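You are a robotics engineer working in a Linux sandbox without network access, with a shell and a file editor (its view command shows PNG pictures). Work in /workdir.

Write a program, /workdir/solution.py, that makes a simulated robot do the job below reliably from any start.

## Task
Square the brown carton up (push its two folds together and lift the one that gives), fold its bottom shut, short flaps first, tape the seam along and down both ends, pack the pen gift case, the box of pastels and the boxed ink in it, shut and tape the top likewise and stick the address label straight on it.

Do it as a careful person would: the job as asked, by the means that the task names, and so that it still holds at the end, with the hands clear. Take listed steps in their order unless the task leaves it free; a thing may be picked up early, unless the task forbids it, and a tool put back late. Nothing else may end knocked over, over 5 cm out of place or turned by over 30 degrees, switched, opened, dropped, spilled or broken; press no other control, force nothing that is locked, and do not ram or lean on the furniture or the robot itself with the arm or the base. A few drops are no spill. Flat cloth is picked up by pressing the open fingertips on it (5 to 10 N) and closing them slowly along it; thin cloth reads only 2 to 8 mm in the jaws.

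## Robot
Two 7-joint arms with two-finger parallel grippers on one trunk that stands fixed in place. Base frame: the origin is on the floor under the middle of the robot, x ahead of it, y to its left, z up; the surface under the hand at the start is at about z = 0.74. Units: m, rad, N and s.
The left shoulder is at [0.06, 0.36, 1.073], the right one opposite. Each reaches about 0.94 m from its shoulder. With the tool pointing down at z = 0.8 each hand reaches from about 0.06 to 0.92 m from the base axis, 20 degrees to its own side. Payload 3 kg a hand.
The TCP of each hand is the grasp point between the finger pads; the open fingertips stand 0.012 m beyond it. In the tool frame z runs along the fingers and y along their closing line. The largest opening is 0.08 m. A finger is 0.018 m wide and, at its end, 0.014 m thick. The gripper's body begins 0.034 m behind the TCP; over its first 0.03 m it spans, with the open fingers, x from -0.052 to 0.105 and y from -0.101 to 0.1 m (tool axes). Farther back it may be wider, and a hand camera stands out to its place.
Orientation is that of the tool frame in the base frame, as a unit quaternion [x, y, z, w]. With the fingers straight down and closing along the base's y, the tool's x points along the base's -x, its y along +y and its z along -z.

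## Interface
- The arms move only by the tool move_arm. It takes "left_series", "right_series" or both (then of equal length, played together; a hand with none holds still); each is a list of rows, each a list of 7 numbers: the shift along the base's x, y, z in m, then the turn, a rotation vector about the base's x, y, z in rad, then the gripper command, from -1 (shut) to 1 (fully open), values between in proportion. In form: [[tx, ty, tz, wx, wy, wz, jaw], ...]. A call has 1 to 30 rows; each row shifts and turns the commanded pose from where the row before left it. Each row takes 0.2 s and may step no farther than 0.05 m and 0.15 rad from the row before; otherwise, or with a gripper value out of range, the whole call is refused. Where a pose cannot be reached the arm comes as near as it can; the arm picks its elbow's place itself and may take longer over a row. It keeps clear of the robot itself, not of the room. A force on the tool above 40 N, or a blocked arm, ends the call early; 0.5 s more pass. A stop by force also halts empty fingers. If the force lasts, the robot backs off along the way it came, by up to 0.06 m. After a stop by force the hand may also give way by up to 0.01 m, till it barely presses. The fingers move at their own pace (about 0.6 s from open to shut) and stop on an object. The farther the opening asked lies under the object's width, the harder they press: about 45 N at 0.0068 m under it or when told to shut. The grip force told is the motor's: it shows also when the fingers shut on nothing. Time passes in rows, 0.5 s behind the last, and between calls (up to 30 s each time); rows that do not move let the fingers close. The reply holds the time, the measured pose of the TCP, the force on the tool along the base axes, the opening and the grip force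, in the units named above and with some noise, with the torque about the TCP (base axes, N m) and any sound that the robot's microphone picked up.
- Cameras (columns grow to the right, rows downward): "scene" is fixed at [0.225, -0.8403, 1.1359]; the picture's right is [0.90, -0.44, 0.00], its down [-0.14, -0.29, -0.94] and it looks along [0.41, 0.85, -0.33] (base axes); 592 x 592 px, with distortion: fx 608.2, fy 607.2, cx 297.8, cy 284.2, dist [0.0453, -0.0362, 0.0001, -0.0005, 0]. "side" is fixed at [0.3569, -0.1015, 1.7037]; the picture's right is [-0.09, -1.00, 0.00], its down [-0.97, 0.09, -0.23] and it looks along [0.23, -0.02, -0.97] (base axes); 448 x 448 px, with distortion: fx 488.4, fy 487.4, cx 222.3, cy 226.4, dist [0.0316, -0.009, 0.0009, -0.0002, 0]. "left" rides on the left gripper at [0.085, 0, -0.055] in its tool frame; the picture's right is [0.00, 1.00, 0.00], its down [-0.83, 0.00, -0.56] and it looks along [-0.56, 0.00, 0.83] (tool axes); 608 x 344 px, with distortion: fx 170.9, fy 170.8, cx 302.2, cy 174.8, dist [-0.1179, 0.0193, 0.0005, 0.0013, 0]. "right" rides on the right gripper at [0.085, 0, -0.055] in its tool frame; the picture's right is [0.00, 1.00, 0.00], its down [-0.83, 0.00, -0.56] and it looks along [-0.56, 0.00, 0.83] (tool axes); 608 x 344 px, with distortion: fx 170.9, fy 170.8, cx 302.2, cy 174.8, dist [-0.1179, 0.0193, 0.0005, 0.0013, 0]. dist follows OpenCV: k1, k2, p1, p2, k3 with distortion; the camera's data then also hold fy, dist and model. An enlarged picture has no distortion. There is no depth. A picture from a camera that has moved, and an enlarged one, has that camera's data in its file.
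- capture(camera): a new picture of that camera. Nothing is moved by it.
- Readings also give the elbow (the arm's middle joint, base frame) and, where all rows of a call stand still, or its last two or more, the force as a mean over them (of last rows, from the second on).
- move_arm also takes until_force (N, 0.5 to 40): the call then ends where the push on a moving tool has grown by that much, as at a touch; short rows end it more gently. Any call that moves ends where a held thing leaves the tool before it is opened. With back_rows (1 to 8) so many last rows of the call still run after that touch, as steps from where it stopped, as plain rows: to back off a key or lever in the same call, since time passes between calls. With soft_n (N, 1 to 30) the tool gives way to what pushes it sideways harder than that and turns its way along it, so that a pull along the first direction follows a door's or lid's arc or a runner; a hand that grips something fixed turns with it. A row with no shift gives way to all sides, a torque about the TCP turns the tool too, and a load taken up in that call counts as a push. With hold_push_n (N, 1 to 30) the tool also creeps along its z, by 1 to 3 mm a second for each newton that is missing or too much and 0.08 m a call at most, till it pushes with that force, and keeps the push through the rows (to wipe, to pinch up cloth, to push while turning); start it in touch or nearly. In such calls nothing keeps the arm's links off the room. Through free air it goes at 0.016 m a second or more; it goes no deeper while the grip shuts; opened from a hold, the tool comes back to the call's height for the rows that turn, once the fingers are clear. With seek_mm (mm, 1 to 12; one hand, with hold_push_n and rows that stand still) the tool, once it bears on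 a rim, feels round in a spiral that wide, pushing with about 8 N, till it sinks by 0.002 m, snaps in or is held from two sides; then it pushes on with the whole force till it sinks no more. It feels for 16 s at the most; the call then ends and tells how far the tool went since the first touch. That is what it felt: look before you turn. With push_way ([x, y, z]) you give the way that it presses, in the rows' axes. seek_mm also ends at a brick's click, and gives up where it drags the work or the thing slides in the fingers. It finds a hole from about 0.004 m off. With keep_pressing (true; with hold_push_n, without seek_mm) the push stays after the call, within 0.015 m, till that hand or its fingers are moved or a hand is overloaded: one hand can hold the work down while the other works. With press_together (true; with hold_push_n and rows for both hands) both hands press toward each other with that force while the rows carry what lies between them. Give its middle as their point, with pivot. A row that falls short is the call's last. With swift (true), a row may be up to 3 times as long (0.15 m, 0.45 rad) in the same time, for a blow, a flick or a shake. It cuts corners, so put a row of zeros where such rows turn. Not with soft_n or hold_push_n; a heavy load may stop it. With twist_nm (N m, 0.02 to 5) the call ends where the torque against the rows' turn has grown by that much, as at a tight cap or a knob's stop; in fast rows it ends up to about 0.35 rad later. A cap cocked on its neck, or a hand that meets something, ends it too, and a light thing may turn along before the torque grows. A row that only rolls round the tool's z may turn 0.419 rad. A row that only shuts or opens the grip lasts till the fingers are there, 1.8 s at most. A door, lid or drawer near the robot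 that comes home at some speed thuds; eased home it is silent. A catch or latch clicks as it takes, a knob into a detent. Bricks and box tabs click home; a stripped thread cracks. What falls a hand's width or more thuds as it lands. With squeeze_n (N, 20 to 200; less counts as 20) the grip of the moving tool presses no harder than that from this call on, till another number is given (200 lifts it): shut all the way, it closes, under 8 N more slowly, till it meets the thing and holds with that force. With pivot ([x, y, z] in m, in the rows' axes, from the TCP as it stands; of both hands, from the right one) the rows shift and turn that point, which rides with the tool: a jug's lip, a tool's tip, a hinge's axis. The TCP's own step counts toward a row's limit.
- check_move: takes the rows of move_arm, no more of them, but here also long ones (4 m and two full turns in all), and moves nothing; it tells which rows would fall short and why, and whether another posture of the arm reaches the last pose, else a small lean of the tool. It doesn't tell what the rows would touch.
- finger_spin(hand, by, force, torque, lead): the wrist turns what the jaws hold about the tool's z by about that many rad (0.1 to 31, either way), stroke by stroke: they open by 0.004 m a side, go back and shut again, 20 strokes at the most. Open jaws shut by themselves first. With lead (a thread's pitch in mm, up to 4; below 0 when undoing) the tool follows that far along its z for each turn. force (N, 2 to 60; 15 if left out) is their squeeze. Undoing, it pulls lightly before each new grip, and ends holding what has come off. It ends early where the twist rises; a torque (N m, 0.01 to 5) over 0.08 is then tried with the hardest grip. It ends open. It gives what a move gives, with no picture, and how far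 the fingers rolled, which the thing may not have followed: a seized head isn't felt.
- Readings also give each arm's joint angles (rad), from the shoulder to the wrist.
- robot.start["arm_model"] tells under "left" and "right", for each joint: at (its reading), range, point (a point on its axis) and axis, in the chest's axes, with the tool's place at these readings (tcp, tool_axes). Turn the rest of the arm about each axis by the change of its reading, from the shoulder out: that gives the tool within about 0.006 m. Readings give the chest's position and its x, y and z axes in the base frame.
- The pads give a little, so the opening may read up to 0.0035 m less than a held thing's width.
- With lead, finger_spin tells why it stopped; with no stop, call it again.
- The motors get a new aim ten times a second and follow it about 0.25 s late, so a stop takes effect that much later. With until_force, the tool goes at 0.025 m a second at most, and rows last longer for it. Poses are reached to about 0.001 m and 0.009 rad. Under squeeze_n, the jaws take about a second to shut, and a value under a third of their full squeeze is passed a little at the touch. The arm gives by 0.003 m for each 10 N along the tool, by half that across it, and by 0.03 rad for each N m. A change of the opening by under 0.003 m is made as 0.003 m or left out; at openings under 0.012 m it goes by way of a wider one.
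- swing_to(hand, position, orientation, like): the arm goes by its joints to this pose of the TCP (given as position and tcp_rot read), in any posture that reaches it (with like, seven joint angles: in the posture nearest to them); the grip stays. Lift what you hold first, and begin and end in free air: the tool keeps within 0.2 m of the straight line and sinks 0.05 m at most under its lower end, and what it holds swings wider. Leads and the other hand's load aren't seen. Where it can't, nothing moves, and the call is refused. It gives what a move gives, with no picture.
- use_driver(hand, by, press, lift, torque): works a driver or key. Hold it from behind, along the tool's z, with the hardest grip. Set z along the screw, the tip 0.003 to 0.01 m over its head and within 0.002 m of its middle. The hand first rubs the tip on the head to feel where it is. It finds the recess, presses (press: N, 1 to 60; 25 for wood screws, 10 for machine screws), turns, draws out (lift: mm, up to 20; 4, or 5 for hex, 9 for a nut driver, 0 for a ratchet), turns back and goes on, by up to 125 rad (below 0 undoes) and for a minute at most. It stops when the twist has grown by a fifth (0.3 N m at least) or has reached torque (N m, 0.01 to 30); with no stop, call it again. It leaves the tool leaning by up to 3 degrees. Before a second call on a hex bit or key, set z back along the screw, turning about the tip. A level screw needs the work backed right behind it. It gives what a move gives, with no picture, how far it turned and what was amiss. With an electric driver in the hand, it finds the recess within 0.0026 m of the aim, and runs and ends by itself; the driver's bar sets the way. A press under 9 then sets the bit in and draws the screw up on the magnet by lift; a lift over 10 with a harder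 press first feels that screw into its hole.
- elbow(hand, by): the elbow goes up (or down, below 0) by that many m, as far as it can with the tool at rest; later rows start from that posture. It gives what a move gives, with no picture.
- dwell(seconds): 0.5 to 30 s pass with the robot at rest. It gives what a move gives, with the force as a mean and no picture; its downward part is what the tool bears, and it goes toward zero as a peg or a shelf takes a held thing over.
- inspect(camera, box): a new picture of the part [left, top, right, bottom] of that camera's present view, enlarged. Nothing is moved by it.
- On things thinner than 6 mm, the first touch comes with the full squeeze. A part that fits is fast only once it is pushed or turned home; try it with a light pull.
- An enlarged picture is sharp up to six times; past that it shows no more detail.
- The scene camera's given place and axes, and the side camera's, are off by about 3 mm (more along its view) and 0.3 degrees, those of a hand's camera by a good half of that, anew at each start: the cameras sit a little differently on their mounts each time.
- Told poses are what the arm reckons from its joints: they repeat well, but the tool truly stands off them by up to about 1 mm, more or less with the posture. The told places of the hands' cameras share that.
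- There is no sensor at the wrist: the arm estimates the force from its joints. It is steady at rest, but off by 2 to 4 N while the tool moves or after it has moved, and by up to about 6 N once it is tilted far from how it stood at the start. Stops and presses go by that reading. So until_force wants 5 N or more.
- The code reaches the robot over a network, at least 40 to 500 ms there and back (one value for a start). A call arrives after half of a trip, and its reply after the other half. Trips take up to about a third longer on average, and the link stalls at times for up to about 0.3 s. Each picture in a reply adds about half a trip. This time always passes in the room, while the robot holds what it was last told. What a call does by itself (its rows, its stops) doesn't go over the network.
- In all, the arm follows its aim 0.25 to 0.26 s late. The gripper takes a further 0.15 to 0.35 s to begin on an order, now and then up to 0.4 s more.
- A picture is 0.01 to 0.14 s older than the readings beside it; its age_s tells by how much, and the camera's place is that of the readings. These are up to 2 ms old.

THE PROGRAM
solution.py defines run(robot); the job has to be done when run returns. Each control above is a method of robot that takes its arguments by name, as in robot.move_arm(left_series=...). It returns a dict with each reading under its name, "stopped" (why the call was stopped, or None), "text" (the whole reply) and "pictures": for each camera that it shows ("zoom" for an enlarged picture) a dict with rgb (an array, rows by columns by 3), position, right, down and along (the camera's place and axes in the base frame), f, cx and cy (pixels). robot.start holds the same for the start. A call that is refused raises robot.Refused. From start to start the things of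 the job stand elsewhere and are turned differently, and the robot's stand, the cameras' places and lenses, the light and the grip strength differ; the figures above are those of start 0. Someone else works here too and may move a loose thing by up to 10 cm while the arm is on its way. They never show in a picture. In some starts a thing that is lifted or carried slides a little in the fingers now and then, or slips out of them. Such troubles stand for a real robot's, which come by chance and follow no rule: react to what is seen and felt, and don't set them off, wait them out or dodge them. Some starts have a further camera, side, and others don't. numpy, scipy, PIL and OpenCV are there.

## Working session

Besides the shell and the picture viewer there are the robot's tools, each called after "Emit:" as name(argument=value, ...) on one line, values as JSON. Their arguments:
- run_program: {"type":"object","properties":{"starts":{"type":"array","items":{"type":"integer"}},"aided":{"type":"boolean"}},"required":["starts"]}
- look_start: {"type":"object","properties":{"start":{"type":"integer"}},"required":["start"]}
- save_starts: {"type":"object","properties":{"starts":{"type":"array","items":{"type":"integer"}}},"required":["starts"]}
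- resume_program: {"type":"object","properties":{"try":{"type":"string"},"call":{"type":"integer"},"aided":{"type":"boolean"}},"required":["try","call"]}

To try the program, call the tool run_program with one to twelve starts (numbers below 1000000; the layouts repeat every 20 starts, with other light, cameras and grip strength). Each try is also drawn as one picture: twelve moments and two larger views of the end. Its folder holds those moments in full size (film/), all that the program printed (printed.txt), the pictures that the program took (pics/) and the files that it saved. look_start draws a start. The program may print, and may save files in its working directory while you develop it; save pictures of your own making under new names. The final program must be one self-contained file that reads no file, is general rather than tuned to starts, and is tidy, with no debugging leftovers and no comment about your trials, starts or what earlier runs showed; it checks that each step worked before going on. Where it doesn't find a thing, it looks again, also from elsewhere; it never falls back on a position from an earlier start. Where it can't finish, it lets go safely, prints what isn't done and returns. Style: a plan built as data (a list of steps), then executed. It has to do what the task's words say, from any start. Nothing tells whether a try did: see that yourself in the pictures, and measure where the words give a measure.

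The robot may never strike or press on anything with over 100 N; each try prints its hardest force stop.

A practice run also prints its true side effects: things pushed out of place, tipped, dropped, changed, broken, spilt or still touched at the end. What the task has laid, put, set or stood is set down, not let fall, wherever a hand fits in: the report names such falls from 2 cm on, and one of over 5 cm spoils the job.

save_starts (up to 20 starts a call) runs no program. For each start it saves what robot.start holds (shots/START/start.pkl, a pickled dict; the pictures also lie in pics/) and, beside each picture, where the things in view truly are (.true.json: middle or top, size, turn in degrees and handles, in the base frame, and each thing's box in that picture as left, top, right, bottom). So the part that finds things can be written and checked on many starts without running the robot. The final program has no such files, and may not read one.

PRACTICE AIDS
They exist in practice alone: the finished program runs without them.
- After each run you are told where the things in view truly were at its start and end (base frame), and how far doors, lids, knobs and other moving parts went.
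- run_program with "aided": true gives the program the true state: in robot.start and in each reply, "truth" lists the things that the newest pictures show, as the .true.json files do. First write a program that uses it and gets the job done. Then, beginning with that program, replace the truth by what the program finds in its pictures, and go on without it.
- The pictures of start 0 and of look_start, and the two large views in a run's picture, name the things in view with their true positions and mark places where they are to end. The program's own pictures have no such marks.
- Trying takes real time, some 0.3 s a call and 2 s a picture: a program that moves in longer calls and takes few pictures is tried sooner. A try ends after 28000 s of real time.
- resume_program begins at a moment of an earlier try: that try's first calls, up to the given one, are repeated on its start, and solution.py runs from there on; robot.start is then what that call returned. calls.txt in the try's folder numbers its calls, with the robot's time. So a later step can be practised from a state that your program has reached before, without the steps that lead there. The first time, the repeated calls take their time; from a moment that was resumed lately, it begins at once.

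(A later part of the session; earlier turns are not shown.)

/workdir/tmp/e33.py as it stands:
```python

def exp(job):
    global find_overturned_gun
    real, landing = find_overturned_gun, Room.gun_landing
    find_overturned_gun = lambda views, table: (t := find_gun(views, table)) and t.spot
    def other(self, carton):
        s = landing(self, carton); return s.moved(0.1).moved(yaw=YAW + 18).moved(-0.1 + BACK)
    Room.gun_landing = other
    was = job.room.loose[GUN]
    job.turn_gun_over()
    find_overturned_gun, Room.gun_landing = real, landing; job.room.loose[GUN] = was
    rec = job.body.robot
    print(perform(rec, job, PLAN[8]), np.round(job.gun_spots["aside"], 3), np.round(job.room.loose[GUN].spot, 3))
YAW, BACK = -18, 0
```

Emit:
resume_program(try="145_start168", call=271)

```text
start 168: the program ran to its end; ended at 819 s after 81 calls; force stops 0; side effects: none; picture: runs/150_start168/film.png
truly, at the start (base frame, m): brown carton middle [0.458, -0.239, 0.742], turned -46.0 degrees; pen gift case middle [0.364, -0.022, 0.753], turned -94.0 degrees; brown carton inside top [0.428, -0.268, 0.813], turned -46.0 degrees; box of pastels middle [0.491, 0.041, 0.752], turned 95.0 degrees; boxed ink middle [0.459, -0.058, 0.766], turned 24.0 degrees; address label middle [0.612, 0.059, 0.815], turned -87.0 degrees; label feeder middle [0.638, 0.061, 0.777], turned -87.0 degrees; brown carton left top flap middle [0.491, -0.158, 0.748], turned to 0.0 degrees (shut 90.0, open 0.0); brown carton back bottom flap middle [0.496, -0.397, 0.751], turned to 0.0 degrees (shut 90.0, open 0.0); brown carton right bottom flap middle [0.523, -0.42, 0.744], turned to -0.0 degrees (shut 90.0, open 0.0); brown carton front top flap middle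 [0.518, -0.18, 0.742], turned to 0.0 degrees (shut 90.0, open 0.0); blue tape gun middle [0.539, -0.566, 0.769], turned 12.0 degrees; brown carton back wall middle [0.556, -0.339, 0.751], turned to 178.0 degrees (shut 90.0, open 0.0); brown carton right wall middle [0.581, -0.364, 0.744], turned to 2.0 degrees (shut 90.0, open 0.0); brown carton left wall middle [0.434, -0.213, 0.748], turned to 2.0 degrees (shut 90.0, open 0.0); brown carton front bottom flap middle [0.398, -0.297, 0.742], turned to 0.0 degrees (shut 90.0, open 0.0)
truly, at the end (base frame, m): brown carton middle [0.44, -0.22, 0.859], turned -143.0 degrees; pen gift case middle [0.363, 0.001, 0.753], turned -119.0 degrees; brown carton inside top [0.483, -0.277, 0.901], turned -143.0 degrees; box of pastels middle [0.482, 0.03, 0.752], turned 116.0 degrees; boxed ink middle [0.628, -0.077, 0.766], turned 26.0 degrees; address label middle [0.612, 0.059, 0.815], turned -87.0 degrees; blue tape gun middle [0.599, -0.641, 0.769], turned 12.0 degrees; brown carton back wall middle [0.526, -0.335, 0.859], turned to 90.2 degrees (shut 90.0, open 0.0); brown carton right bottom flap middle [0.426, -0.32, 0.903], turned to 90.0 degrees (shut 90.0, open 0.0); brown carton right wall middle [0.398, -0.342, 0.859], turned to 89.8 degrees (shut 90.0, open 0.0); green picture leaf middle [0.685, -0.822, 0.756], turned 0.0 degrees; brown carton back bottom flap middle [0.505, -0.307, 0.907], turned to 90.3 degrees (shut 90.0, open 0.0); brown carton right top flap middle [0.398, -0.341, 0.779], turned to -0.0 degrees (shut 90.0, open 0.0); brown carton back top flap middle [0.526, -0.335, 0.775], turned to 0.8 degrees (shut 90.0, open 0.0); yellow picture leaf middle [0.685, -0.902, 0.756], turned 0.0 degrees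; long leaf rest middle [0.685, -0.902, 0.747], turned -90.0 degrees
truly, parts that move: brown carton left top flap turns from 90 (shut) to 0 (open) degrees: 0 at the start, 0 to 0 on the way, 0 at the end; brown carton back bottom flap turns from 90 (shut) to 0 (open) degrees: 0 at the start, -0.1 to 90.3 on the way, 90.3 at the end; brown carton right bottom flap turns from 90 (shut) to 0 (open) degrees: -0 at the start, -0 to 157.8 on the way, 90 at the end; brown carton front top flap turns from 90 (shut) to 0 (open) degrees: 0 at the start, -0.2 to 0.8 on the way, 0.6 at the end; brown carton back wall turns from 90 (shut) to 0 (open) degrees: 178 at the start, 45 to 178 on the way, 90.2 at the end; brown carton right wall turns from 90 (shut) to 0 (open) degrees: 2 at the start, 2 to 135 on the way, 89.8 at the end; brown carton left wall turns from 90 (shut) to 0 (open) degrees: 2 at the start, 2 to 135 on the way, 89.8 at the end; brown carton front bottom flap turns from 90 (shut) to 0 (open) degrees: 0 at the start, 0 to 90.3 on the way, 90.3 at the end
True [ 0.51  -0.677 12.165] [ 0.509 -0.675 12.073]
```

```bash
cd /workdir && sed -i 's/YAW, BACK = -18, 0/YAW, BACK = -65, -0.1/' tmp/e33.py && dev/go from=145_start196:8 exp=tmp/e33.py
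```

```text
resume 145_start196 call 269 (8, 'tip the carton on its end')
```

Emit:
resume_program(try="145_start196", call=269)

```text
start 196: the program ran to its end; ended at 719 s after 81 calls; force stops 1, the hardest at 40 N; side effects: none; picture: runs/151_start196/film.png
truly, at the start (base frame, m): brown carton middle [0.59, -0.17, 0.742], turned -90.0 degrees; pen gift case middle [0.5, 0.075, 0.753], turned -93.0 degrees; brown carton inside top [0.548, -0.17, 0.813], turned -90.0 degrees; box of pastels middle [0.595, 0.125, 0.752], turned -86.0 degrees; boxed ink middle [0.63, 0.029, 0.766], turned 76.0 degrees; address label middle [0.71, 0.1, 0.815], turned -90.0 degrees; brown carton back bottom flap middle [0.506, -0.31, 0.751], turned to 0.0 degrees (shut 90.0, open 0.0); brown carton front bottom flap middle [0.506, -0.17, 0.742], turned to 0.0 degrees (shut 90.0, open 0.0); brown carton left bottom flap middle [0.51, -0.135, 0.748], turned to 0.0 degrees (shut 90.0, open 0.0); brown carton right bottom flap middle [0.51, -0.345, 0.744], turned to -0.0 degrees (shut 90.0, open 0.0); brown carton back wall middle [0.59, -0.31, 0.751], turned to 178.0 degrees (shut 90.0, open 0.0); brown carton left wall middle [0.59, -0.135, 0.748], turned to 2.0 degrees (shut 90.0, open 0.0); label feeder middle [0.736, 0.1, 0.777], turned -90.0 degrees; brown carton right wall middle [0.59, -0.345, 0.744], turned to 2.0 degrees (shut 90.0, open 0.0); brown carton back top flap middle [0.674, -0.31, 0.751], turned to 0.0 degrees (shut 90.0, open 0.0); brown carton front top flap middle [0.674, -0.17, 0.742], turned to 0.0 degrees (shut 90.0, open 0.0)
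truly, at the end (base frame, m): brown carton middle [0.56, -0.211, 0.742], turned -109.0 degrees; pen gift case middle [0.501, 0.116, 0.753], turned -94.0 degrees; brown carton inside top [0.52, -0.197, 0.813], turned -109.0 degrees; box of pastels middle [0.594, 0.125, 0.752], turned -36.0 degrees; boxed ink middle [0.636, -0.027, 0.766], turned 66.0 degrees; address label middle [0.71, 0.1, 0.815], turned -90.0 degrees; blue tape gun middle [0.787, -0.602, 0.769], turned 10.0 degrees; green picture leaf middle [0.785, -0.772, 0.756], turned 0.0 degrees; brown carton right top flap middle [0.579, -0.402, 0.754], turned to -0.2 degrees (shut 90.0, open 0.0); brown carton back top flap middle [0.595, -0.368, 0.77], turned to 0.6 degrees (shut 90.0, open 0.0); yellow picture leaf middle [0.785, -0.852, 0.756], turned 0.0 degrees; long leaf rest middle [0.785, -0.852, 0.747], turned -90.0 degrees; brown carton right wall middle [0.504, -0.376, 0.754], turned to 10.3 degrees (shut 90.0, open 0.0); brown carton back wall middle [0.515, -0.341, 0.771], turned to 169.7 degrees (shut 90.0, open 0.0); blue picture leaf middle [0.785, -0.932, 0.756], turned 0.0 degrees; brown carton right bottom flap middle [0.428, -0.35, 0.754], turned to 0.1 degrees (shut 90.0, open 0.0)
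truly, parts that move: brown carton back bottom flap turns from 90 (shut) to 0 (open) degrees: 0 at the start, 0 to 0 on the way, 0 at the end; brown carton front bottom flap turns from 90 (shut) to 0 (open) degrees: 0 at the start, 0 to 0.2 on the way, 0.2 at the end; brown carton left bottom flap turns from 90 (shut) to 0 (open) degrees: 0 at the start, 0 to 0 on the way, 0 at the end; brown carton right bottom flap turns from 90 (shut) to 0 (open) degrees: -0 at the start, -0 to 0.1 on the way, 0.1 at the end; brown carton back wall turns from 90 (shut) to 0 (open) degrees: 178 at the start, 88.7 to 178 on the way, 169.7 at the end; brown carton left wall turns from 90 (shut) to 0 (open) degrees: 2 at the start, 2 to 91.3 on the way, 10.3 at the end; brown carton right wall turns from 90 (shut) to 0 (open) degrees: 2 at the start, 2 to 91.3 on the way, 10.3 at the end; brown carton back top flap turns from 90 (shut) to 0 (open) degrees: 0 at the start, 0 to 0.7 on the way, 0.6 at the end
True [ 0.7   -0.635 10.264] [ 0.699 -0.635 10.501]
```

```bash
cd /workdir && dev/go plain && rm -rf tmp/src_ctx18 && cp -r src tmp/src_ctx18 && diff tmp/solution_146.py solution.py | grep '^[>]' | cut -c3- ; grep -n -i "trial\|debug\|start [0-9]\|todo\|truth" solution.py
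```

```text
GUN_OVERTURNED = np.concatenate([block((-0.056, -0.011, 0.012), (0.058, 0.011, 0.039)),    # its plate hides most of the hub
                                 [[GUN_HUB * (1, -1, 1) + 0.037 * vec(cos(a), -sin(a), 0) for a in (20, 67, 113, 160)]]])
def handles_and_hubs(views, table, least_area):
    """Pairs of blue patches that lie as far apart as the gun's handle and hub: the handle's spot, and the hub's patch."""
    patches = [patch for patch in TopView(views, 0.05).patches(BLUE, thin=3) if area(patch) > least_area]
        way, spot = hub.mean(0) - handle.mean(0), rectangle(handle)[0]
        if 0.08 < np.linalg.norm(way) < 0.16 and table.supports(hub.mean(0)):
            yield spot._replace(yaw=nearest(spot.yaw, bearing(way), 180)), hub


def find_gun(views, table):
    """The gun, lying on its plate: a long blue handle with a round blue hub near one end."""
    guesses = [Spot(*hub.mean(0), handle.yaw).moved(*-GUN_HUB[:2]) for handle, hub in handles_and_hubs(views, table, 0.001) if rectangle(hub)[1][1] > 0.055]
def find_overturned_gun(views, table):
    """The spot of the gun's handle, when its plate is up."""
    fits = (fit(views, lambda: GUN_OVERTURNED, BLUE, handle, reaches=(8, 5, 3, 2, 2)) for handle, _ in handles_and_hubs(views, table, 0.0004))
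    found = best_of(found for found in fits if filled(views, found.spot.world(GUN_OVERTURNED[-1:]), BLUE) > 0.4)
    return found and found.spot


def on_gun_end(R, angle=0, ahead=0.0, width=0.0):
    """In the frame of the lying gun: the hand on the end of the handle, which is raised by an angle about the roller."""
    foot = GUN_ROLLER[0] * X
    return Pose(foot + ahead * X + turn(Y, angle) @ (vec(-0.04, 0, GUN_HEIGHT) - foot), R, width)


def upending_gun(R, drag):
    """The way of that hand till the gun hangs from it. The roller is dragged along, as it would jam if it were pushed."""
    way = [on_gun_end(R, 75 * share, drag * share) for share in np.linspace(0, 1, 8)]
    return [*way, shifted(way[-1], 0.05 * Z)]


GUN_RAISING, GUN_LOWERING = upending_gun(down(180), -0.1), upending_gun(leaned(28, X), 0.06)[::-1]


    def gun_landing(self, carton):
        """Where the gun is laid after it has been turned over. It points outward, as the wrist turns no farther."""
        solids = self.fixed + solids_of(CARTON, Thing(carton))[:1]

        def room(spot):
            ends = (spot, spot.moved(0.06))
            return min(hand_room("right", GUN_LOWERING[-1], [spot], solids), reach_margin("right", spot, GUN_LOWERING), gun_room(spot, carton),
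                       *(clearance(placed(end, GUN_BALLS + (0, 0, GUN_HEIGHT, 0)), solids) for end in ends),
                       *(self.table.inset(end.world(GUN_ROLLER)) - 0.01 for end in ends))

        grid = product(np.arange(0.04, 0.3, 0.02), np.arange(0.1, 0.3, 0.01))
        return max((Spot(self.table.front + x, self.table.right + y, -18) for x, y in grid), key=room)

            if before and reading() - np.median(before) > growth:
    def grip_handle(self, squeeze):
        require(0.018 < self.body.grip("right", 0.0, squeeze_n=squeeze) < 0.027, "the gun's handle is not in the fingers")

    def release_gun(self, spot):
        self.body.grip("right", on_gun().width)
        self.body.shift("right", 0.08 * Z)
        self.room.loose[GUN] = Thing(spot)
        self.body.swing("down")

    def turn_gun_over(self):
        """Lifted by the end of its handle, the gun pivots in the fingers till it hangs. Then it is lowered to the other side."""
        def overturned(views):
            return find_overturned_gun(views, self.room.table)

        body, ready = self.body, GUN_RAISING[0]._replace(width=on_gun().width)
        body.swing("down")
        spot = self.eyes.search(GUN, overturned, self.room.loose[GUN].spot.moved(0.07), CLOSE, ("right",))
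        spot = overturned(self.eyes.look_from(spot, {"right": shifted(ready, 0.12 * Z)})) or spot
        body.lower(spot, right=ready)
        self.grip_handle(20)
        body.move(spot, 0.012, right=GUN_RAISING)
        landing = self.room.gun_landing(self.carton.spot)
        body.travel(landing, step=0.015, right=GUN_LOWERING[0])
        body.move(landing, 0.01, right=GUN_LOWERING)
        self.release_gun(landing)

    def locate_gun(self):
        """The gun's spot. After a fall it may lie on its other side."""
        try:
            return self.find(GUN).spot
        except Trouble:
            self.turn_gun_over()
        return self.find(GUN).spot

        spot = self.hover(GUN, "right", on_gun(), self.locate_gun())
        self.grip_handle(GUN_SQUEEZE)
        self.release_gun(spot)
    def stow_gun(self, where):
        def is_there():
            place, lies = (spot.moved(*GUN_HUB[:2]) for spot in (self.gun_spots[where], self.locate_gun()))
            return lies.distance(place) < 0.04 and abs(nearest(lies.yaw - place.yaw, 0)) < 8
            if is_there():
        self.lay_gun_down(where)
        require(is_there(), "the gun is not in its place")
    Step("see that the gun lies aside", Job.stow_gun, ("aside",)),
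    Step("see that the gun is back", Job.stow_gun, ("home",)),
```

Emit:
run_program(starts=[200,203,204,205,208,209,213,218,207,211,202,201])

```text
start 200: the program ran to its end; ended at 1111 s after 514 calls; force stops 0; side effects: none; picture: runs/152_start200/film.png
truly, at the start (base frame, m): brown carton middle [0.562, -0.177, 0.742], turned -53.0 degrees; pen gift case middle [0.47, 0.077, 0.753], turned -84.0 degrees; brown carton inside top [0.528, -0.202, 0.813], turned -53.0 degrees; box of pastels middle [0.593, 0.124, 0.752], turned 54.0 degrees; boxed ink middle [0.618, 0.002, 0.766], turned -173.0 degrees; address label middle [0.707, 0.024, 0.815], turned -85.0 degrees; brown carton back bottom flap middle [0.578, -0.339, 0.751], turned to 0.0 degrees (shut 90.0, open 0.0); brown carton right bottom flap middle [0.602, -0.365, 0.744], turned to -0.0 degrees (shut 90.0, open 0.0); brown carton back wall middle [0.645, -0.289, 0.751], turned to 178.0 degrees (shut 90.0, open 0.0); brown carton right wall middle [0.667, -0.318, 0.744], turned to 2.0 degrees (shut 90.0, open 0.0); brown carton front bottom flap middle [0.495, -0.227, 0.742], turned to 0.0 degrees (shut 90.0, open 0.0); blue tape gun middle [0.689, -0.563, 0.769], turned 3.0 degrees; label feeder middle [0.732, 0.027, 0.777], turned -85.0 degrees; brown carton left bottom flap middle [0.477, -0.197, 0.748], turned to 0.0 degrees (shut 90.0, open 0.0); brown carton back top flap middle [0.713, -0.239, 0.751], turned to 0.0 degrees (shut 90.0, open 0.0); brown carton right top flap middle [0.73, -0.27, 0.744], turned to -0.0 degrees (shut 90.0, open 0.0)
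truly, at the end (base frame, m): brown carton middle [0.492, -0.182, 0.79], turned 34.0 degrees; pen gift case middle [0.547, -0.268, 0.76], turned 46.0 degrees; brown carton inside top [0.533, -0.241, 0.748], turned 34.0 degrees; box of pastels middle [0.5, -0.24, 0.758], turned 47.0 degrees; boxed ink middle [0.525, -0.227, 0.798], turned -146.0 degrees; address label middle [0.525, -0.222, 0.84], turned -56.0 degrees; brown carton left top flap middle [0.475, -0.28, 0.834], turned to 90.0 degrees (shut 90.0, open 0.0); brown carton left wall middle [0.446, -0.301, 0.79], turned to 89.1 degrees (shut 90.0, open 0.0); brown carton back top flap middle [0.555, -0.27, 0.838], turned to 90.3 degrees (shut 90.0, open 0.0); brown carton back wall middle [0.575, -0.299, 0.79], turned to 90.9 degrees (shut 90.0, open 0.0); brown carton front top flap middle [0.513, -0.211, 0.838], turned to 90.3 degrees (shut 90.0, open 0.0); blue tape gun middle [0.699, -0.56, 0.769], turned 2.0 degrees; brown carton left bottom flap middle [0.475, -0.28, 0.745], turned to 89.7 degrees (shut 90.0, open 0.0)
truly, parts that move: brown carton back bottom flap turns from 90 (shut) to 0 (open) degrees: 0 at the start, -0.1 to 90.4 on the way, 90 at the end; brown carton right bottom flap turns from 90 (shut) to 0 (open) degrees: -0 at the start, -0 to 159.4 on the way, 89.7 at the end; brown carton back wall turns from 90 (shut) to 0 (open) degrees: 178 at the start, 45 to 178 on the way, 90.9 at the end; brown carton right wall turns from 90 (shut) to 0 (open) degrees: 2 at the start, 2 to 135 on the way, 89.1 at the end; brown carton front bottom flap turns from 90 (shut) to 0 (open) degrees: 0 at the start, 0 to 90.4 on the way, 90 at the end; brown carton left bottom flap turns from 90 (shut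) to 0 (open) degrees: 0 at the start, 0 to 160 on the way, 89.7 at the end; brown carton back top flap turns from 90 (shut) to 0 (open) degrees: 0 at the start, -135.1 to 90.4 on the way, 90.3 at the end; brown carton right top flap turns from 90 (shut) to 0 (open) degrees: -0 at the start, -0 to 145.5 on the way, 90 at the end
tape the bottom: stopped in row 17 (right hand): the held thing left the tool; the commanded pose is now the measured one
Done.

start 203: the program ran to its end; ended at 1134 s after 525 calls; force stops 0; side effects: none; picture: runs/152_start203/film.png
truly, at the start (base frame, m): brown carton middle [0.556, -0.184, 0.742], turned -110.0 degrees; pen gift case middle [0.381, 0.051, 0.753], turned -110.0 degrees; brown carton inside top [0.516, -0.169, 0.813], turned -110.0 degrees; box of pastels middle [0.541, 0.152, 0.752], turned 157.0 degrees; boxed ink middle [0.476, 0.026, 0.766], turned 99.0 degrees; address label middle [0.605, 0.022, 0.815], turned -84.0 degrees; brown carton back top flap middle [0.586, -0.344, 0.751], turned to 0.0 degrees (shut 90.0, open 0.0); brown carton back wall middle [0.508, -0.315, 0.751], turned to 178.0 degrees (shut 90.0, open 0.0); label feeder middle [0.631, 0.024, 0.777], turned -84.0 degrees; brown carton back bottom flap middle [0.429, -0.286, 0.751], turned to 0.0 degrees (shut 90.0, open 0.0); brown carton right bottom flap middle [0.42, -0.321, 0.744], turned to -0.0 degrees (shut 90.0, open 0.0); blue tape gun middle [0.635, -0.559, 0.769], turned 11.0 degrees; brown carton front top flap middle [0.634, -0.213, 0.742], turned to 0.0 degrees (shut 90.0, open 0.0); brown carton left top flap middle [0.643, -0.178, 0.748], turned to 0.0 degrees (shut 90.0, open 0.0); brown carton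 left wall middle [0.568, -0.151, 0.748], turned to 2.0 degrees (shut 90.0, open 0.0); brown carton front bottom flap middle [0.477, -0.155, 0.742], turned to 0.0 degrees (shut 90.0, open 0.0)
truly, at the end (base frame, m): brown carton middle [0.435, -0.187, 0.79], turned 39.0 degrees; pen gift case middle [0.493, -0.274, 0.76], turned 52.0 degrees; brown carton inside top [0.481, -0.242, 0.748], turned 39.0 degrees; box of pastels middle [0.448, -0.242, 0.758], turned -129.0 degrees; boxed ink middle [0.475, -0.228, 0.798], turned 130.0 degrees; address label middle [0.472, -0.225, 0.84], turned -50.0 degrees; brown carton left top flap middle [0.426, -0.287, 0.834], turned to 90.0 degrees (shut 90.0, open 0.0); brown carton left wall middle [0.399, -0.31, 0.79], turned to 89.2 degrees (shut 90.0, open 0.0); brown carton back top flap middle [0.505, -0.269, 0.838], turned to 90.3 degrees (shut 90.0, open 0.0); blue tape gun middle [0.642, -0.559, 0.769], turned 11.0 degrees; brown carton back wall middle [0.528, -0.297, 0.79], turned to 90.8 degrees (shut 90.0, open 0.0); brown carton front top flap middle [0.458, -0.215, 0.838], turned to 90.3 degrees (shut 90.0, open 0.0); brown carton left bottom flap middle [0.426, -0.287, 0.745], turned to 89.7 degrees (shut 90.0, open 0.0); label feeder middle [0.631, 0.024, 0.777], turned -84.0 degrees
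truly, parts that move: brown carton back top flap turns from 90 (shut) to 0 (open) degrees: 0 at the start, -136.9 to 90.4 on the way, 90.3 at the end; brown carton back wall turns from 90 (shut) to 0 (open) degrees: 178 at the start, 45 to 178 on the way, 90.8 at the end; brown carton back bottom flap turns from 90 (shut) to 0 (open) degrees: 0 at the start, -0.1 to 90.4 on the way, 90 at the end; brown carton right bottom flap turns from 90 (shut) to 0 (open) degrees: -0 at the start, -0 to 161.5 on the way, 89.7 at the end; brown carton front top flap turns from 90 (shut) to 0 (open) degrees: 0 at the start, -136.4 to 90.4 on the way, 90.3 at the end; brown carton left top flap turns from 90 (shut) to 0 (open) degrees: 0 at the start, 0 to 147.7 on the way, 90 at the end; brown carton left wall turns from 90 (shut) to 0 (open) degrees: 2 at the start, 2 to 135 on the way, 89.2 at the end; brown carton front bottom flap turns from 90 (shut) to 0 (open) degrees: 0 at the start, 0 to 90.3 on the way, 90 at the end
pack the pen case: the fingers shut on nothing
Done.

start 204: the program ran to its end; ended at 1039 s after 516 calls; force stops 0; side effects: none; picture: runs/152_start204/film.png
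truly, at the start (base frame, m): brown carton middle [0.422, -0.187, 0.742], turned -80.0 degrees; pen gift case middle [0.399, 0.021, 0.753], turned -98.0 degrees; brown carton inside top [0.38, -0.194, 0.813], turned -80.0 degrees; box of pastels middle [0.507, 0.076, 0.752], turned -27.0 degrees; boxed ink middle [0.508, -0.017, 0.766], turned -173.0 degrees; address label middle [0.667, 0.051, 0.815], turned -112.0 degrees; brown carton back top flap middle [0.528, -0.31, 0.751], turned to 0.0 degrees (shut 90.0, open 0.0); brown carton back wall middle [0.446, -0.324, 0.751], turned to 178.0 degrees (shut 90.0, open 0.0); label feeder middle [0.691, 0.041, 0.777], turned -112.0 degrees; brown carton right top flap middle [0.53, -0.345, 0.744], turned to -0.0 degrees (shut 90.0, open 0.0); brown carton right wall middle [0.452, -0.359, 0.744], turned to 2.0 degrees (shut 90.0, open 0.0); carton leaflet middle [0.739, -0.288, 0.873], turned -88.0 degrees; brown carton back bottom flap middle [0.363, -0.339, 0.751], turned to 0.0 degrees (shut 90.0, open 0.0); brown carton right bottom flap middle [0.373, -0.373, 0.744], turned to -0.0 degrees (shut 90.0, open 0.0); brown carton front top flap middle [0.504, -0.172, 0.742], turned to 0.0 degrees (shut 90.0, open 0.0); brown carton left top flap middle [0.494, -0.138, 0.748], turned to 0.0 degrees (shut 90.0, open 0.0)
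truly, at the end (base frame, m): brown carton middle [0.451, -0.22, 0.79], turned 31.0 degrees; pen gift case middle [0.495, -0.313, 0.76], turned 41.0 degrees; brown carton inside top [0.488, -0.282, 0.748], turned 31.0 degrees; box of pastels middle [0.459, -0.276, 0.758], turned 43.0 degrees; boxed ink middle [0.485, -0.263, 0.798], turned -60.0 degrees; address label middle [0.484, -0.257, 0.84], turned -60.0 degrees; brown carton left top flap middle [0.428, -0.317, 0.834], turned to 90.0 degrees (shut 90.0, open 0.0); brown carton back top flap middle [0.509, -0.311, 0.838], turned to 90.3 degrees (shut 90.0, open 0.0); brown carton left wall middle [0.398, -0.336, 0.79], turned to 88.4 degrees (shut 90.0, open 0.0); blue tape gun middle [0.609, -0.579, 0.769], turned 0.0 degrees; brown carton back wall middle [0.528, -0.342, 0.79], turned to 91.6 degrees (shut 90.0, open 0.0); brown carton front top flap middle [0.469, -0.251, 0.838], turned to 90.3 degrees (shut 90.0, open 0.0); brown carton left bottom flap middle [0.428, -0.317, 0.745], turned to 89.7 degrees (shut 90.0, open 0.0); brown carton right top flap middle [0.551, -0.246, 0.834], turned to 90.0 degrees (shut 90.0, open 0.0); brown carton back bottom flap middle [0.509, -0.311, 0.742], turned to 90.0 degrees (shut 90.0, open 0.0)
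truly, parts that move: brown carton back top flap turns from 90 (shut) to 0 (open) degrees: 0 at the start, -135.5 to 90.4 on the way, 90.3 at the end; brown carton back wall turns from 90 (shut) to 0 (open) degrees: 178 at the start, 45 to 178 on the way, 91.6 at the end; brown carton right top flap turns from 90 (shut) to 0 (open) degrees: -0 at the start, -0 to 144.9 on the way, 90 at the end; brown carton right wall turns from 90 (shut) to 0 (open) degrees: 2 at the start, 2 to 135 on the way, 88.4 at the end; brown carton back bottom flap turns from 90 (shut) to 0 (open) degrees: 0 at the start, 0 to 90.4 on the way, 90 at the end; brown carton right bottom flap turns from 90 (shut) to 0 (open) degrees: -0 at the start, -0 to 160.4 on the way, 89.7 at the end; brown carton front top flap turns from 90 (shut) to 0 (open) degrees: 0 at the start, -134.4 to 90.4 on the way, 90.3 at the end; brown carton left top flap turns from 90 (shut) to 0 (open) degrees: 0 at the start, 0 to 145.2 on the way, 90 at the end
Done.

start 205: the program ran to its end; ended at 1204 s after 540 calls; force stops 1, the hardest at 40 N; side effects: none; picture: runs/152_start205/film.png
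truly, at the start (base frame, m): brown carton middle [0.465, -0.071, 0.742], turned -88.0 degrees; pen gift case middle [0.317, 0.183, 0.753], turned -91.0 degrees; brown carton inside top [0.423, -0.073, 0.813], turned -88.0 degrees; box of pastels middle [0.425, 0.191, 0.752], turned 80.0 degrees; boxed ink middle [0.478, 0.093, 0.766], turned -159.0 degrees; address label middle [0.592, 0.166, 0.815], turned -56.0 degrees; brown carton back top flap middle [0.553, -0.209, 0.751], turned to 0.0 degrees (shut 90.0, open 0.0); brown carton back wall middle [0.469, -0.211, 0.751], turned to 178.0 degrees (shut 90.0, open 0.0); brown carton right wall middle [0.47, -0.247, 0.744], turned to 2.0 degrees (shut 90.0, open 0.0); blue tape gun middle [0.497, -0.409, 0.769], turned 18.0 degrees; brown carton back bottom flap middle [0.385, -0.214, 0.751], turned to 0.0 degrees (shut 90.0, open 0.0); brown carton right bottom flap middle [0.39, -0.249, 0.744], turned to -0.0 degrees (shut 90.0, open 0.0); carton leaflet middle [0.784, -0.177, 0.873], turned -88.0 degrees; brown carton front top flap middle [0.549, -0.069, 0.742], turned to 0.0 degrees (shut 90.0, open 0.0); brown carton left top flap middle [0.544, -0.034, 0.748], turned to 0.0 degrees (shut 90.0, open 0.0); label feeder middle [0.613, 0.18, 0.777], turned -56.0 degrees
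truly, at the end (base frame, m): brown carton middle [0.418, -0.159, 0.79], turned 41.0 degrees; pen gift case middle [0.478, -0.244, 0.76], turned 52.0 degrees; brown carton inside top [0.465, -0.213, 0.748], turned 41.0 degrees; box of pastels middle [0.435, -0.214, 0.758], turned 57.0 degrees; boxed ink middle [0.455, -0.199, 0.798], turned -139.0 degrees; address label middle [0.456, -0.194, 0.84], turned -48.0 degrees; blue tape gun middle [0.503, -0.417, 0.769], turned 19.0 degrees; label feeder middle [0.613, 0.18, 0.777], turned -56.0 degrees; brown carton left top flap middle [0.412, -0.259, 0.834], turned to 90.2 degrees (shut 90.0, open 0.0); brown carton left wall middle [0.385, -0.283, 0.79], turned to 89.4 degrees (shut 90.0, open 0.0); brown carton back top flap middle [0.49, -0.24, 0.838], turned to 90.3 degrees (shut 90.0, open 0.0); green picture leaf middle [0.635, -0.672, 0.756], turned 0.0 degrees; brown carton back wall middle [0.513, -0.267, 0.79], turned to 90.6 degrees (shut 90.0, open 0.0); yellow picture leaf middle [0.635, -0.752, 0.756], turned 0.0 degrees; long leaf rest middle [0.635, -0.752, 0.747], turned -90.0 degrees; brown carton front top flap middle [0.442, -0.186, 0.838], turned to 90.3 degrees (shut 90.0, open 0.0)
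truly, parts that move: brown carton back top flap turns from 90 (shut) to 0 (open) degrees: 0 at the start, -135.1 to 90.4 on the way, 90.3 at the end; brown carton back wall turns from 90 (shut) to 0 (open) degrees: 178 at the start, 45 to 178 on the way, 90.6 at the end; brown carton right wall turns from 90 (shut) to 0 (open) degrees: 2 at the start, 2 to 135 on the way, 89.4 at the end; brown carton back bottom flap turns from 90 (shut) to 0 (open) degrees: 0 at the start, -0.3 to 90.4 on the way, 90 at the end; brown carton right bottom flap turns from 90 (shut) to 0 (open) degrees: -0 at the start, -0 to 164.1 on the way, 89.7 at the end; brown carton front top flap turns from 90 (shut) to 0 (open) degrees: 0 at the start, -137.3 to 90.4 on the way, 90.3 at the end; brown carton left top flap turns from 90 (shut) to 0 (open) degrees: 0 at the start, -1.1 to 146.4 on the way, 90.2 at the end; brown carton left bottom flap turns from 90 (shut) to 0 (open) degrees: 0 at the start, 0 to 156.8 on the way, 89.7 at the end
make room: stopped in row 5 (left hand): the force on the tool passed its limit at 40 N (the readings are from after the stop); the commanded pose is now the measured one
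pack the pastels: stopped in row 6 (left hand): the held thing left the tool; the commanded pose is now the measured one
Done.

start 208: the program ran to its end; ended at 1205 s after 537 calls; force stops 1, the hardest at 45 N; side effects: none; picture: runs/152_start208/film.png
truly, at the start (base frame, m): brown carton middle [0.458, -0.239, 0.742], turned -46.0 degrees; pen gift case middle [0.364, -0.022, 0.753], turned -94.0 degrees; brown carton inside top [0.428, -0.268, 0.813], turned -46.0 degrees; box of pastels middle [0.491, 0.041, 0.752], turned 95.0 degrees; boxed ink middle [0.459, -0.058, 0.766], turned 24.0 degrees; address label middle [0.612, 0.059, 0.815], turned -87.0 degrees; brown carton back bottom flap middle [0.496, -0.397, 0.751], turned to 0.0 degrees (shut 90.0, open 0.0); brown carton back wall middle [0.556, -0.339, 0.751], turned to 178.0 degrees (shut 90.0, open 0.0); blue tape gun middle [0.539, -0.566, 0.769], turned 12.0 degrees; brown carton back top flap middle [0.616, -0.28, 0.751], turned to 0.0 degrees (shut 90.0, open 0.0); brown carton right top flap middle [0.638, -0.308, 0.744], turned to -0.0 degrees (shut 90.0, open 0.0); brown carton front bottom flap middle [0.398, -0.297, 0.742], turned to 0.0 degrees (shut 90.0, open 0.0); brown carton left bottom flap middle [0.376, -0.269, 0.748], turned to 0.0 degrees (shut 90.0, open 0.0); brown carton left wall middle [0.434, -0.214, 0.748], turned to 2.0 degrees (shut 90.0, open 0.0); brown carton front top flap middle [0.518, -0.18, 0.742], turned to 0.0 degrees (shut 90.0, open 0.0); label feeder middle [0.638, 0.061, 0.777], turned -87.0 degrees
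truly, at the end (base frame, m): brown carton middle [0.45, -0.211, 0.79], turned 35.0 degrees; pen gift case middle [0.499, -0.303, 0.76], turned 46.0 degrees; brown carton inside top [0.491, -0.27, 0.748], turned 35.0 degrees; box of pastels middle [0.458, -0.268, 0.758], turned -131.0 degrees; boxed ink middle [0.483, -0.255, 0.798], turned 125.0 degrees; address label middle [0.48, -0.249, 0.84], turned -55.0 degrees; blue tape gun middle [0.543, -0.561, 0.769], turned 12.0 degrees; brown carton left top flap middle [0.433, -0.309, 0.834], turned to 90.0 degrees (shut 90.0, open 0.0); brown carton back top flap middle [0.513, -0.298, 0.838], turned to 90.3 degrees (shut 90.0, open 0.0); brown carton left wall middle [0.404, -0.33, 0.79], turned to 89.0 degrees (shut 90.0, open 0.0); brown carton back wall middle [0.534, -0.327, 0.79], turned to 91.0 degrees (shut 90.0, open 0.0); brown carton front top flap middle [0.47, -0.24, 0.838], turned to 90.3 degrees (shut 90.0, open 0.0); brown carton left bottom flap middle [0.433, -0.309, 0.745], turned to 89.7 degrees (shut 90.0, open 0.0); label feeder middle [0.638, 0.061, 0.777], turned -87.0 degrees; brown carton right top flap middle [0.551, -0.229, 0.834], turned to 90.0 degrees (shut 90.0, open 0.0); brown carton back bottom flap middle [0.513, -0.298, 0.742], turned to 90.0 degrees (shut 90.0, open 0.0)
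truly, parts that move: brown carton back bottom flap turns from 90 (shut) to 0 (open) degrees: 0 at the start, -0.2 to 90.4 on the way, 90 at the end; brown carton back wall turns from 90 (shut) to 0 (open) degrees: 178 at the start, 45 to 178 on the way, 91 at the end; brown carton back top flap turns from 90 (shut) to 0 (open) degrees: 0 at the start, -135.4 to 90.4 on the way, 90.3 at the end; brown carton right top flap turns from 90 (shut) to 0 (open) degrees: -0 at the start, -0 to 146.5 on the way, 90 at the end; brown carton front bottom flap turns from 90 (shut) to 0 (open) degrees: 0 at the start, 0 to 90.3 on the way, 90 at the end; brown carton left bottom flap turns from 90 (shut) to 0 (open) degrees: 0 at the start, 0 to 160.1 on the way, 89.7 at the end; brown carton left wall turns from 90 (shut) to 0 (open) degrees: 2 at the start, 2 to 135 on the way, 89 at the end; brown carton front top flap turns from 90 (shut) to 0 (open) degrees: 0 at the start, -136.3 to 90.3 on the way, 90.3 at the end
Done.

start 209: the program ran to its end; ended at 1027 s after 498 calls; force stops 0; side effects: none; picture: runs/152_start209/film.png
truly, at the start (base frame, m): brown carton middle [0.54, -0.17, 0.742], turned -90.0 degrees; pen gift case middle [0.45, 0.075, 0.753], turned -93.0 degrees; brown carton inside top [0.498, -0.17, 0.813], turned -90.0 degrees; box of pastels middle [0.563, 0.166, 0.752], turned -178.0 degrees; boxed ink middle [0.54, 0.01, 0.766], turned -84.0 degrees; address label middle [0.66, 0.1, 0.815], turned -90.0 degrees; label feeder middle [0.686, 0.1, 0.777], turned -90.0 degrees; brown carton back wall middle [0.54, -0.31, 0.751], turned to 178.0 degrees (shut 90.0, open 0.0); brown carton back top flap middle [0.624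, -0.31, 0.751], turned to 0.0 degrees (shut 90.0, open 0.0); brown carton right wall middle [0.54, -0.345, 0.744], turned to 2.0 degrees (shut 90.0, open 0.0); brown carton right top flap middle [0.62, -0.345, 0.744], turned to -0.0 degrees (shut 90.0, open 0.0); brown carton back bottom flap middle [0.456, -0.31, 0.751], turned to 0.0 degrees (shut 90.0, open 0.0); brown carton right bottom flap middle [0.46, -0.345, 0.744], turned to -0.0 degrees (shut 90.0, open 0.0); brown carton front top flap middle [0.624, -0.17, 0.742], turned to 0.0 degrees (shut 90.0, open 0.0); brown carton left wall middle [0.54, -0.135, 0.748], turned to 2.0 degrees (shut 90.0, open 0.0); brown carton left top flap middle [0.62, -0.135, 0.748], turned to 0.0 degrees (shut 90.0, open 0.0)
truly, at the end (base frame, m): brown carton middle [0.435, -0.201, 0.79], turned 40.0 degrees; pen gift case middle [0.491, -0.288, 0.76], turned 51.0 degrees; brown carton inside top [0.481, -0.256, 0.748], turned 40.0 degrees; box of pastels middle [0.447, -0.257, 0.758], turned -129.0 degrees; boxed ink middle [0.473, -0.24, 0.798], turned 38.0 degrees; address label middle [0.471, -0.237, 0.84], turned -51.0 degrees; brown carton left top flap middle [0.427, -0.301, 0.834], turned to 90.8 degrees (shut 90.0, open 0.0); blue tape gun middle [0.583, -0.56, 0.769], turned 10.0 degrees; brown carton left wall middle [0.399, -0.324, 0.79], turned to 89.2 degrees (shut 90.0, open 0.0); brown carton back top flap middle [0.505, -0.283, 0.838], turned to 90.4 degrees (shut 90.0, open 0.0); brown carton back wall middle [0.528, -0.31, 0.79], turned to 90.8 degrees (shut 90.0, open 0.0); brown carton front top flap middle [0.458, -0.228, 0.838], turned to 90.4 degrees (shut 90.0, open 0.0); brown carton left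 bottom flap middle [0.427, -0.301, 0.745], turned to 89.7 degrees (shut 90.0, open 0.0); label feeder middle [0.686, 0.1, 0.777], turned -90.0 degrees; brown carton right top flap middle [0.537, -0.21, 0.834], turned to 90.6 degrees (shut 90.0, open 0.0); brown carton back bottom flap middle [0.505, -0.283, 0.742], turned to 90.0 degrees (shut 90.0, open 0.0)
truly, parts that move: brown carton back wall turns from 90 (shut) to 0 (open) degrees: 178 at the start, 45 to 178 on the way, 90.8 at the end; brown carton back top flap turns from 90 (shut) to 0 (open) degrees: 0 at the start, -136.9 to 90.4 on the way, 90.4 at the end; brown carton right wall turns from 90 (shut) to 0 (open) degrees: 2 at the start, 2 to 135 on the way, 89.2 at the end; brown carton right top flap turns from 90 (shut) to 0 (open) degrees: -0 at the start, -0 to 144.7 on the way, 90.6 at the end; brown carton back bottom flap turns from 90 (shut) to 0 (open) degrees: 0 at the start, -0.1 to 90.4 on the way, 90 at the end; brown carton right bottom flap turns from 90 (shut) to 0 (open) degrees: -0 at the start, -0 to 160.4 on the way, 89.7 at the end; brown carton front top flap turns from 90 (shut) to 0 (open) degrees: 0 at the start, -135.9 to 90.4 on the way, 90.4 at the end; brown carton left wall turns from 90 (shut) to 0 (open) degrees: 2 at the start, 2 to 135 on the way, 89.2 at the end
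Done.

start 213: the program ran to its end; ended at 1203 s after 541 calls; force stops 0; side effects: none; picture: runs/152_start213/film.png
truly, at the start (base frame, m): brown carton middle [0.525, -0.314, 0.742], turned -65.0 degrees; pen gift case middle [0.425, -0.044, 0.753], turned -80.0 degrees; brown carton inside top [0.487, -0.331, 0.813], turned -65.0 degrees; box of pastels middle [0.574, -0.042, 0.752], turned 88.0 degrees; boxed ink middle [0.659, -0.128, 0.766], turned -26.0 degrees; address label middle [0.673, 0.021, 0.815], turned -101.0 degrees; brown carton back bottom flap middle [0.507, -0.476, 0.751], turned to 0.0 degrees (shut 90.0, open 0.0); brown carton right bottom flap middle [0.525, -0.506, 0.744], turned to -0.0 degrees (shut 90.0, open 0.0); brown carton back wall middle [0.583, -0.441, 0.751], turned to 178.0 degrees (shut 90.0, open 0.0); brown carton right wall middle [0.598, -0.473, 0.744], turned to 2.0 degrees (shut 90.0, open 0.0); brown carton front bottom flap middle [0.449, -0.349, 0.742], turned to 0.0 degrees (shut 90.0, open 0.0); blue tape gun middle [0.554, -0.657, 0.769], turned 7.0 degrees; brown carton left bottom flap middle [0.438, -0.315, 0.748], turned to 0.0 degrees (shut 90.0, open 0.0); brown carton left wall middle [0.511, -0.282, 0.748], turned to 2.0 degrees (shut 90.0, open 0.0); brown carton back top flap middle [0.66, -0.406, 0.751], turned to 0.0 degrees (shut 90.0, open 0.0); label feeder middle [0.698, 0.016, 0.777], turned -101.0 degrees
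truly, at the end (base frame, m): brown carton middle [0.461, -0.205, 0.79], turned 32.0 degrees; pen gift case middle [0.509, -0.295, 0.76], turned 44.0 degrees; brown carton inside top [0.499, -0.266, 0.748], turned 32.0 degrees; box of pastels middle [0.467, -0.261, 0.758], turned -138.0 degrees; boxed ink middle [0.49, -0.253, 0.798], turned 122.0 degrees; address label middle [0.49, -0.246, 0.84], turned -58.0 degrees; brown carton left top flap middle [0.439, -0.302, 0.834], turned to 90.0 degrees (shut 90.0, open 0.0); blue tape gun middle [0.566, -0.653, 0.769], turned 7.0 degrees; brown carton back top flap middle [0.521, -0.295, 0.838], turned to 90.3 degrees (shut 90.0, open 0.0); brown carton left wall middle [0.41, -0.322, 0.79], turned to 88.4 degrees (shut 90.0, open 0.0); brown carton back wall middle [0.54, -0.325, 0.79], turned to 91.6 degrees (shut 90.0, open 0.0); brown carton front top flap middle [0.48, -0.235, 0.838], turned to 90.3 degrees (shut 90.0, open 0.0); brown carton left bottom flap middle [0.439, -0.302, 0.745], turned to 89.7 degrees (shut 90.0, open 0.0); brown carton right top flap middle [0.561, -0.228, 0.834], turned to 90.0 degrees (shut 90.0, open 0.0); brown carton back bottom flap middle [0.521, -0.295, 0.742], turned to 90.0 degrees (shut 90.0, open 0.0)
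truly, parts that move: brown carton back bottom flap turns from 90 (shut) to 0 (open) degrees: 0 at the start, 0 to 90.4 on the way, 90 at the end; brown carton right bottom flap turns from 90 (shut) to 0 (open) degrees: -0 at the start, -0 to 161.1 on the way, 89.7 at the end; brown carton back wall turns from 90 (shut) to 0 (open) degrees: 178 at the start, 45 to 178 on the way, 91.6 at the end; brown carton right wall turns from 90 (shut) to 0 (open) degrees: 2 at the start, 2 to 135 on the way, 88.4 at the end; brown carton front bottom flap turns from 90 (shut) to 0 (open) degrees: 0 at the start, 0 to 90.3 on the way, 90 at the end; brown carton left bottom flap turns from 90 (shut) to 0 (open) degrees: 0 at the start, 0 to 161 on the way, 89.7 at the end; brown carton left wall turns from 90 (shut) to 0 (open) degrees: 2 at the start, 2 to 135 on the way, 88.4 at the end; brown carton back top flap turns from 90 (shut) to 0 (open) degrees: 0 at the start, -135.7 to 90.4 on the way, 90.3 at the end
Done.

start 218: the program ran to its end; ended at 1143 s after 553 calls; force stops 0; side effects: none; picture: runs/152_start218/film.png
truly, at the start (base frame, m): brown carton middle [0.47, -0.25, 0.742], turned -70.0 degrees; pen gift case middle [0.425, -0.03, 0.753], turned 113.0 degrees; brown carton inside top [0.431, -0.265, 0.813], turned -70.0 degrees; box of pastels middle [0.526, 0.071, 0.752], turned -79.0 degrees; boxed ink middle [0.629, -0.166, 0.766], turned -23.0 degrees; address label middle [0.615, 0.013, 0.815], turned -94.0 degrees; label feeder middle [0.641, 0.012, 0.777], turned -94.0 degrees; brown carton back wall middle [0.519, -0.382, 0.751], turned to 178.0 degrees (shut 90.0, open 0.0); brown carton back bottom flap middle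 [0.44, -0.411, 0.751], turned to 0.0 degrees (shut 90.0, open 0.0); brown carton right wall middle [0.531, -0.415, 0.744], turned to 2.0 degrees (shut 90.0, open 0.0); brown carton right bottom flap middle [0.456, -0.442, 0.744], turned to -0.0 degrees (shut 90.0, open 0.0); brown carton back top flap middle [0.597, -0.353, 0.751], turned to 0.0 degrees (shut 90.0, open 0.0); brown carton right top flap middle [0.606, -0.387, 0.744], turned to -0.0 degrees (shut 90.0, open 0.0); brown carton front bottom flap middle [0.392, -0.28, 0.742], turned to 0.0 degrees (shut 90.0, open 0.0); brown carton left wall middle [0.458, -0.217, 0.748], turned to 2.0 degrees (shut 90.0, open 0.0); brown carton front top flap middle [0.549, -0.221, 0.742], turned to 0.0 degrees (shut 90.0, open 0.0)
truly, at the end (base frame, m): brown carton middle [0.446, -0.204, 0.79], turned 35.0 degrees; pen gift case middle [0.493, -0.297, 0.76], turned 46.0 degrees; brown carton inside top [0.487, -0.263, 0.748], turned 35.0 degrees; box of pastels middle [0.453, -0.263, 0.759], turned -131.0 degrees; boxed ink middle [0.478, -0.249, 0.798], turned 126.0 degrees; address label middle [0.476, -0.242, 0.84], turned -55.0 degrees; brown carton left top flap middle [0.429, -0.303, 0.834], turned to 90.0 degrees (shut 90.0, open 0.0); blue tape gun middle [0.594, -0.62, 0.769], turned 14.0 degrees; brown carton back top flap middle [0.509, -0.292, 0.838], turned to 90.3 degrees (shut 90.0, open 0.0); brown carton left wall middle [0.4, -0.324, 0.79], turned to 89.4 degrees (shut 90.0, open 0.0); brown carton back wall middle [0.529, -0.321, 0.79], turned to 90.6 degrees (shut 90.0, open 0.0); brown carton front top flap middle [0.466, -0.233, 0.838], turned to 90.3 degrees (shut 90.0, open 0.0); brown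 carton left bottom flap middle [0.429, -0.303, 0.745], turned to 89.7 degrees (shut 90.0, open 0.0); brown carton right top flap middle [0.546, -0.222, 0.834], turned to 90.0 degrees (shut 90.0, open 0.0); brown carton back bottom flap middle [0.509, -0.292, 0.742], turned to 90.0 degrees (shut 90.0, open 0.0); label feeder middle [0.641, 0.012, 0.777], turned -94.0 degrees
truly, parts that move: brown carton back wall turns from 90 (shut) to 0 (open) degrees: 178 at the start, 45 to 178 on the way, 90.6 at the end; brown carton back bottom flap turns from 90 (shut) to 0 (open) degrees: 0 at the start, -0.2 to 90.4 on the way, 90 at the end; brown carton right wall turns from 90 (shut) to 0 (open) degrees: 2 at the start, 2 to 135 on the way, 89.4 at the end; brown carton right bottom flap turns from 90 (shut) to 0 (open) degrees: -0 at the start, -0 to 162.8 on the way, 89.7 at the end; brown carton back top flap turns from 90 (shut) to 0 (open) degrees: 0 at the start, -134.7 to 90.4 on the way, 90.3 at the end; brown carton right top flap turns from 90 (shut) to 0 (open) degrees: -0 at the start, -0 to 144.7 on the way, 90 at the end; brown carton front bottom flap turns from 90 (shut) to 0 (open) degrees: 0 at the start, 0 to 90.4 on the way, 90 at the end; brown carton left wall turns from 90 (shut) to 0 (open) degrees: 2 at the start, 2 to 135 on the way, 89.4 at the end
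make room: something is in the hand's way
Done.

start 207: the program ran to its end; ended at 1057 s after 512 calls; force stops 0; side effects: none; picture: runs/152_start207/film.png
truly, at the start (base frame, m): brown carton middle [0.44, -0.12, 0.742], turned -90.0 degrees; pen gift case middle [0.35, 0.125, 0.753], turned -93.0 degrees; brown carton inside top [0.398, -0.12, 0.813], turned -90.0 degrees; box of pastels middle [0.454, 0.168, 0.752], turned -32.0 degrees; boxed ink middle [0.462, 0.046, 0.766], turned -64.0 degrees; address label middle [0.56, 0.15, 0.815], turned -90.0 degrees; brown carton back top flap middle [0.524, -0.26, 0.751], turned to 0.0 degrees (shut 90.0, open 0.0); brown carton right top flap middle [0.52, -0.295, 0.744], turned to -0.0 degrees (shut 90.0, open 0.0); brown carton back wall middle [0.44, -0.26, 0.751], turned to 178.0 degrees (shut 90.0, open 0.0); brown carton right wall middle [0.44, -0.295, 0.744], turned to 2.0 degrees (shut 90.0, open 0.0); carton leaflet middle [0.784, -0.19, 0.873], turned -90.0 degrees; label feeder middle [0.586, 0.15, 0.777], turned -90.0 degrees; blue tape gun middle [0.479, -0.511, 0.769], turned 10.0 degrees; brown carton front top flap middle [0.524, -0.12, 0.742], turned to 0.0 degrees (shut 90.0, open 0.0); brown carton back bottom flap middle [0.356, -0.26, 0.751], turned to 0.0 degrees (shut 90.0, open 0.0); brown carton right bottom flap middle [0.36, -0.295, 0.744], turned to -0.0 degrees (shut 90.0, open 0.0)
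truly, at the end (base frame, m): brown carton middle [0.432, -0.19, 0.79], turned 40.0 degrees; pen gift case middle [0.491, -0.279, 0.76], turned 52.0 degrees; brown carton inside top [0.479, -0.245, 0.748], turned 40.0 degrees; box of pastels middle [0.448, -0.243, 0.758], turned 55.0 degrees; boxed ink middle [0.471, -0.232, 0.798], turned -50.0 degrees; address label middle [0.469, -0.226, 0.84], turned -49.0 degrees; blue tape gun middle [0.487, -0.507, 0.769], turned 10.0 degrees; label feeder middle [0.586, 0.15, 0.777], turned -90.0 degrees; brown carton left top flap middle [0.425, -0.29, 0.834], turned to 90.0 degrees (shut 90.0, open 0.0); brown carton left wall middle [0.398, -0.314, 0.79], turned to 89.3 degrees (shut 90.0, open 0.0); brown carton back top flap middle [0.503, -0.272, 0.838], turned to 90.3 degrees (shut 90.0, open 0.0); brown carton back wall middle [0.526, -0.299, 0.79], turned to 90.7 degrees (shut 90.0, open 0.0); brown carton front top flap middle [0.455, -0.218, 0.838], turned to 90.3 degrees (shut 90.0, open 0.0); green picture leaf middle [0.635, -0.722, 0.756], turned 0.0 degrees; brown carton left bottom flap middle [0.425, -0.29, 0.745], turned to 89.7 degrees (shut 90.0, open 0.0)
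truly, parts that move: brown carton back top flap turns from 90 (shut) to 0 (open) degrees: 0 at the start, -134.5 to 90.4 on the way, 90.3 at the end; brown carton right top flap turns from 90 (shut) to 0 (open) degrees: -0 at the start, -0 to 147.7 on the way, 90 at the end; brown carton back wall turns from 90 (shut) to 0 (open) degrees: 178 at the start, 45 to 178 on the way, 90.7 at the end; brown carton right wall turns from 90 (shut) to 0 (open) degrees: 2 at the start, 2 to 135 on the way, 89.3 at the end; brown carton front top flap turns from 90 (shut) to 0 (open) degrees: 0 at the start, -136.8 to 90.4 on the way, 90.3 at the end; brown carton back bottom flap turns from 90 (shut) to 0 (open) degrees: 0 at the start, -0.4 to 90.4 on the way, 90 at the end; brown carton right bottom flap turns from 90 (shut) to 0 (open) degrees: -0 at the start, -0 to 167.5 on the way, 89.7 at the end; brown carton left wall turns from 90 (shut) to 0 (open) degrees: 2 at the start, 2 to 135 on the way, 89.3 at the end
Done.

start 211: the program ran to its end; ended at 1278 s after 515 calls; force stops 0; side effects: none; picture: runs/152_start211/film.png
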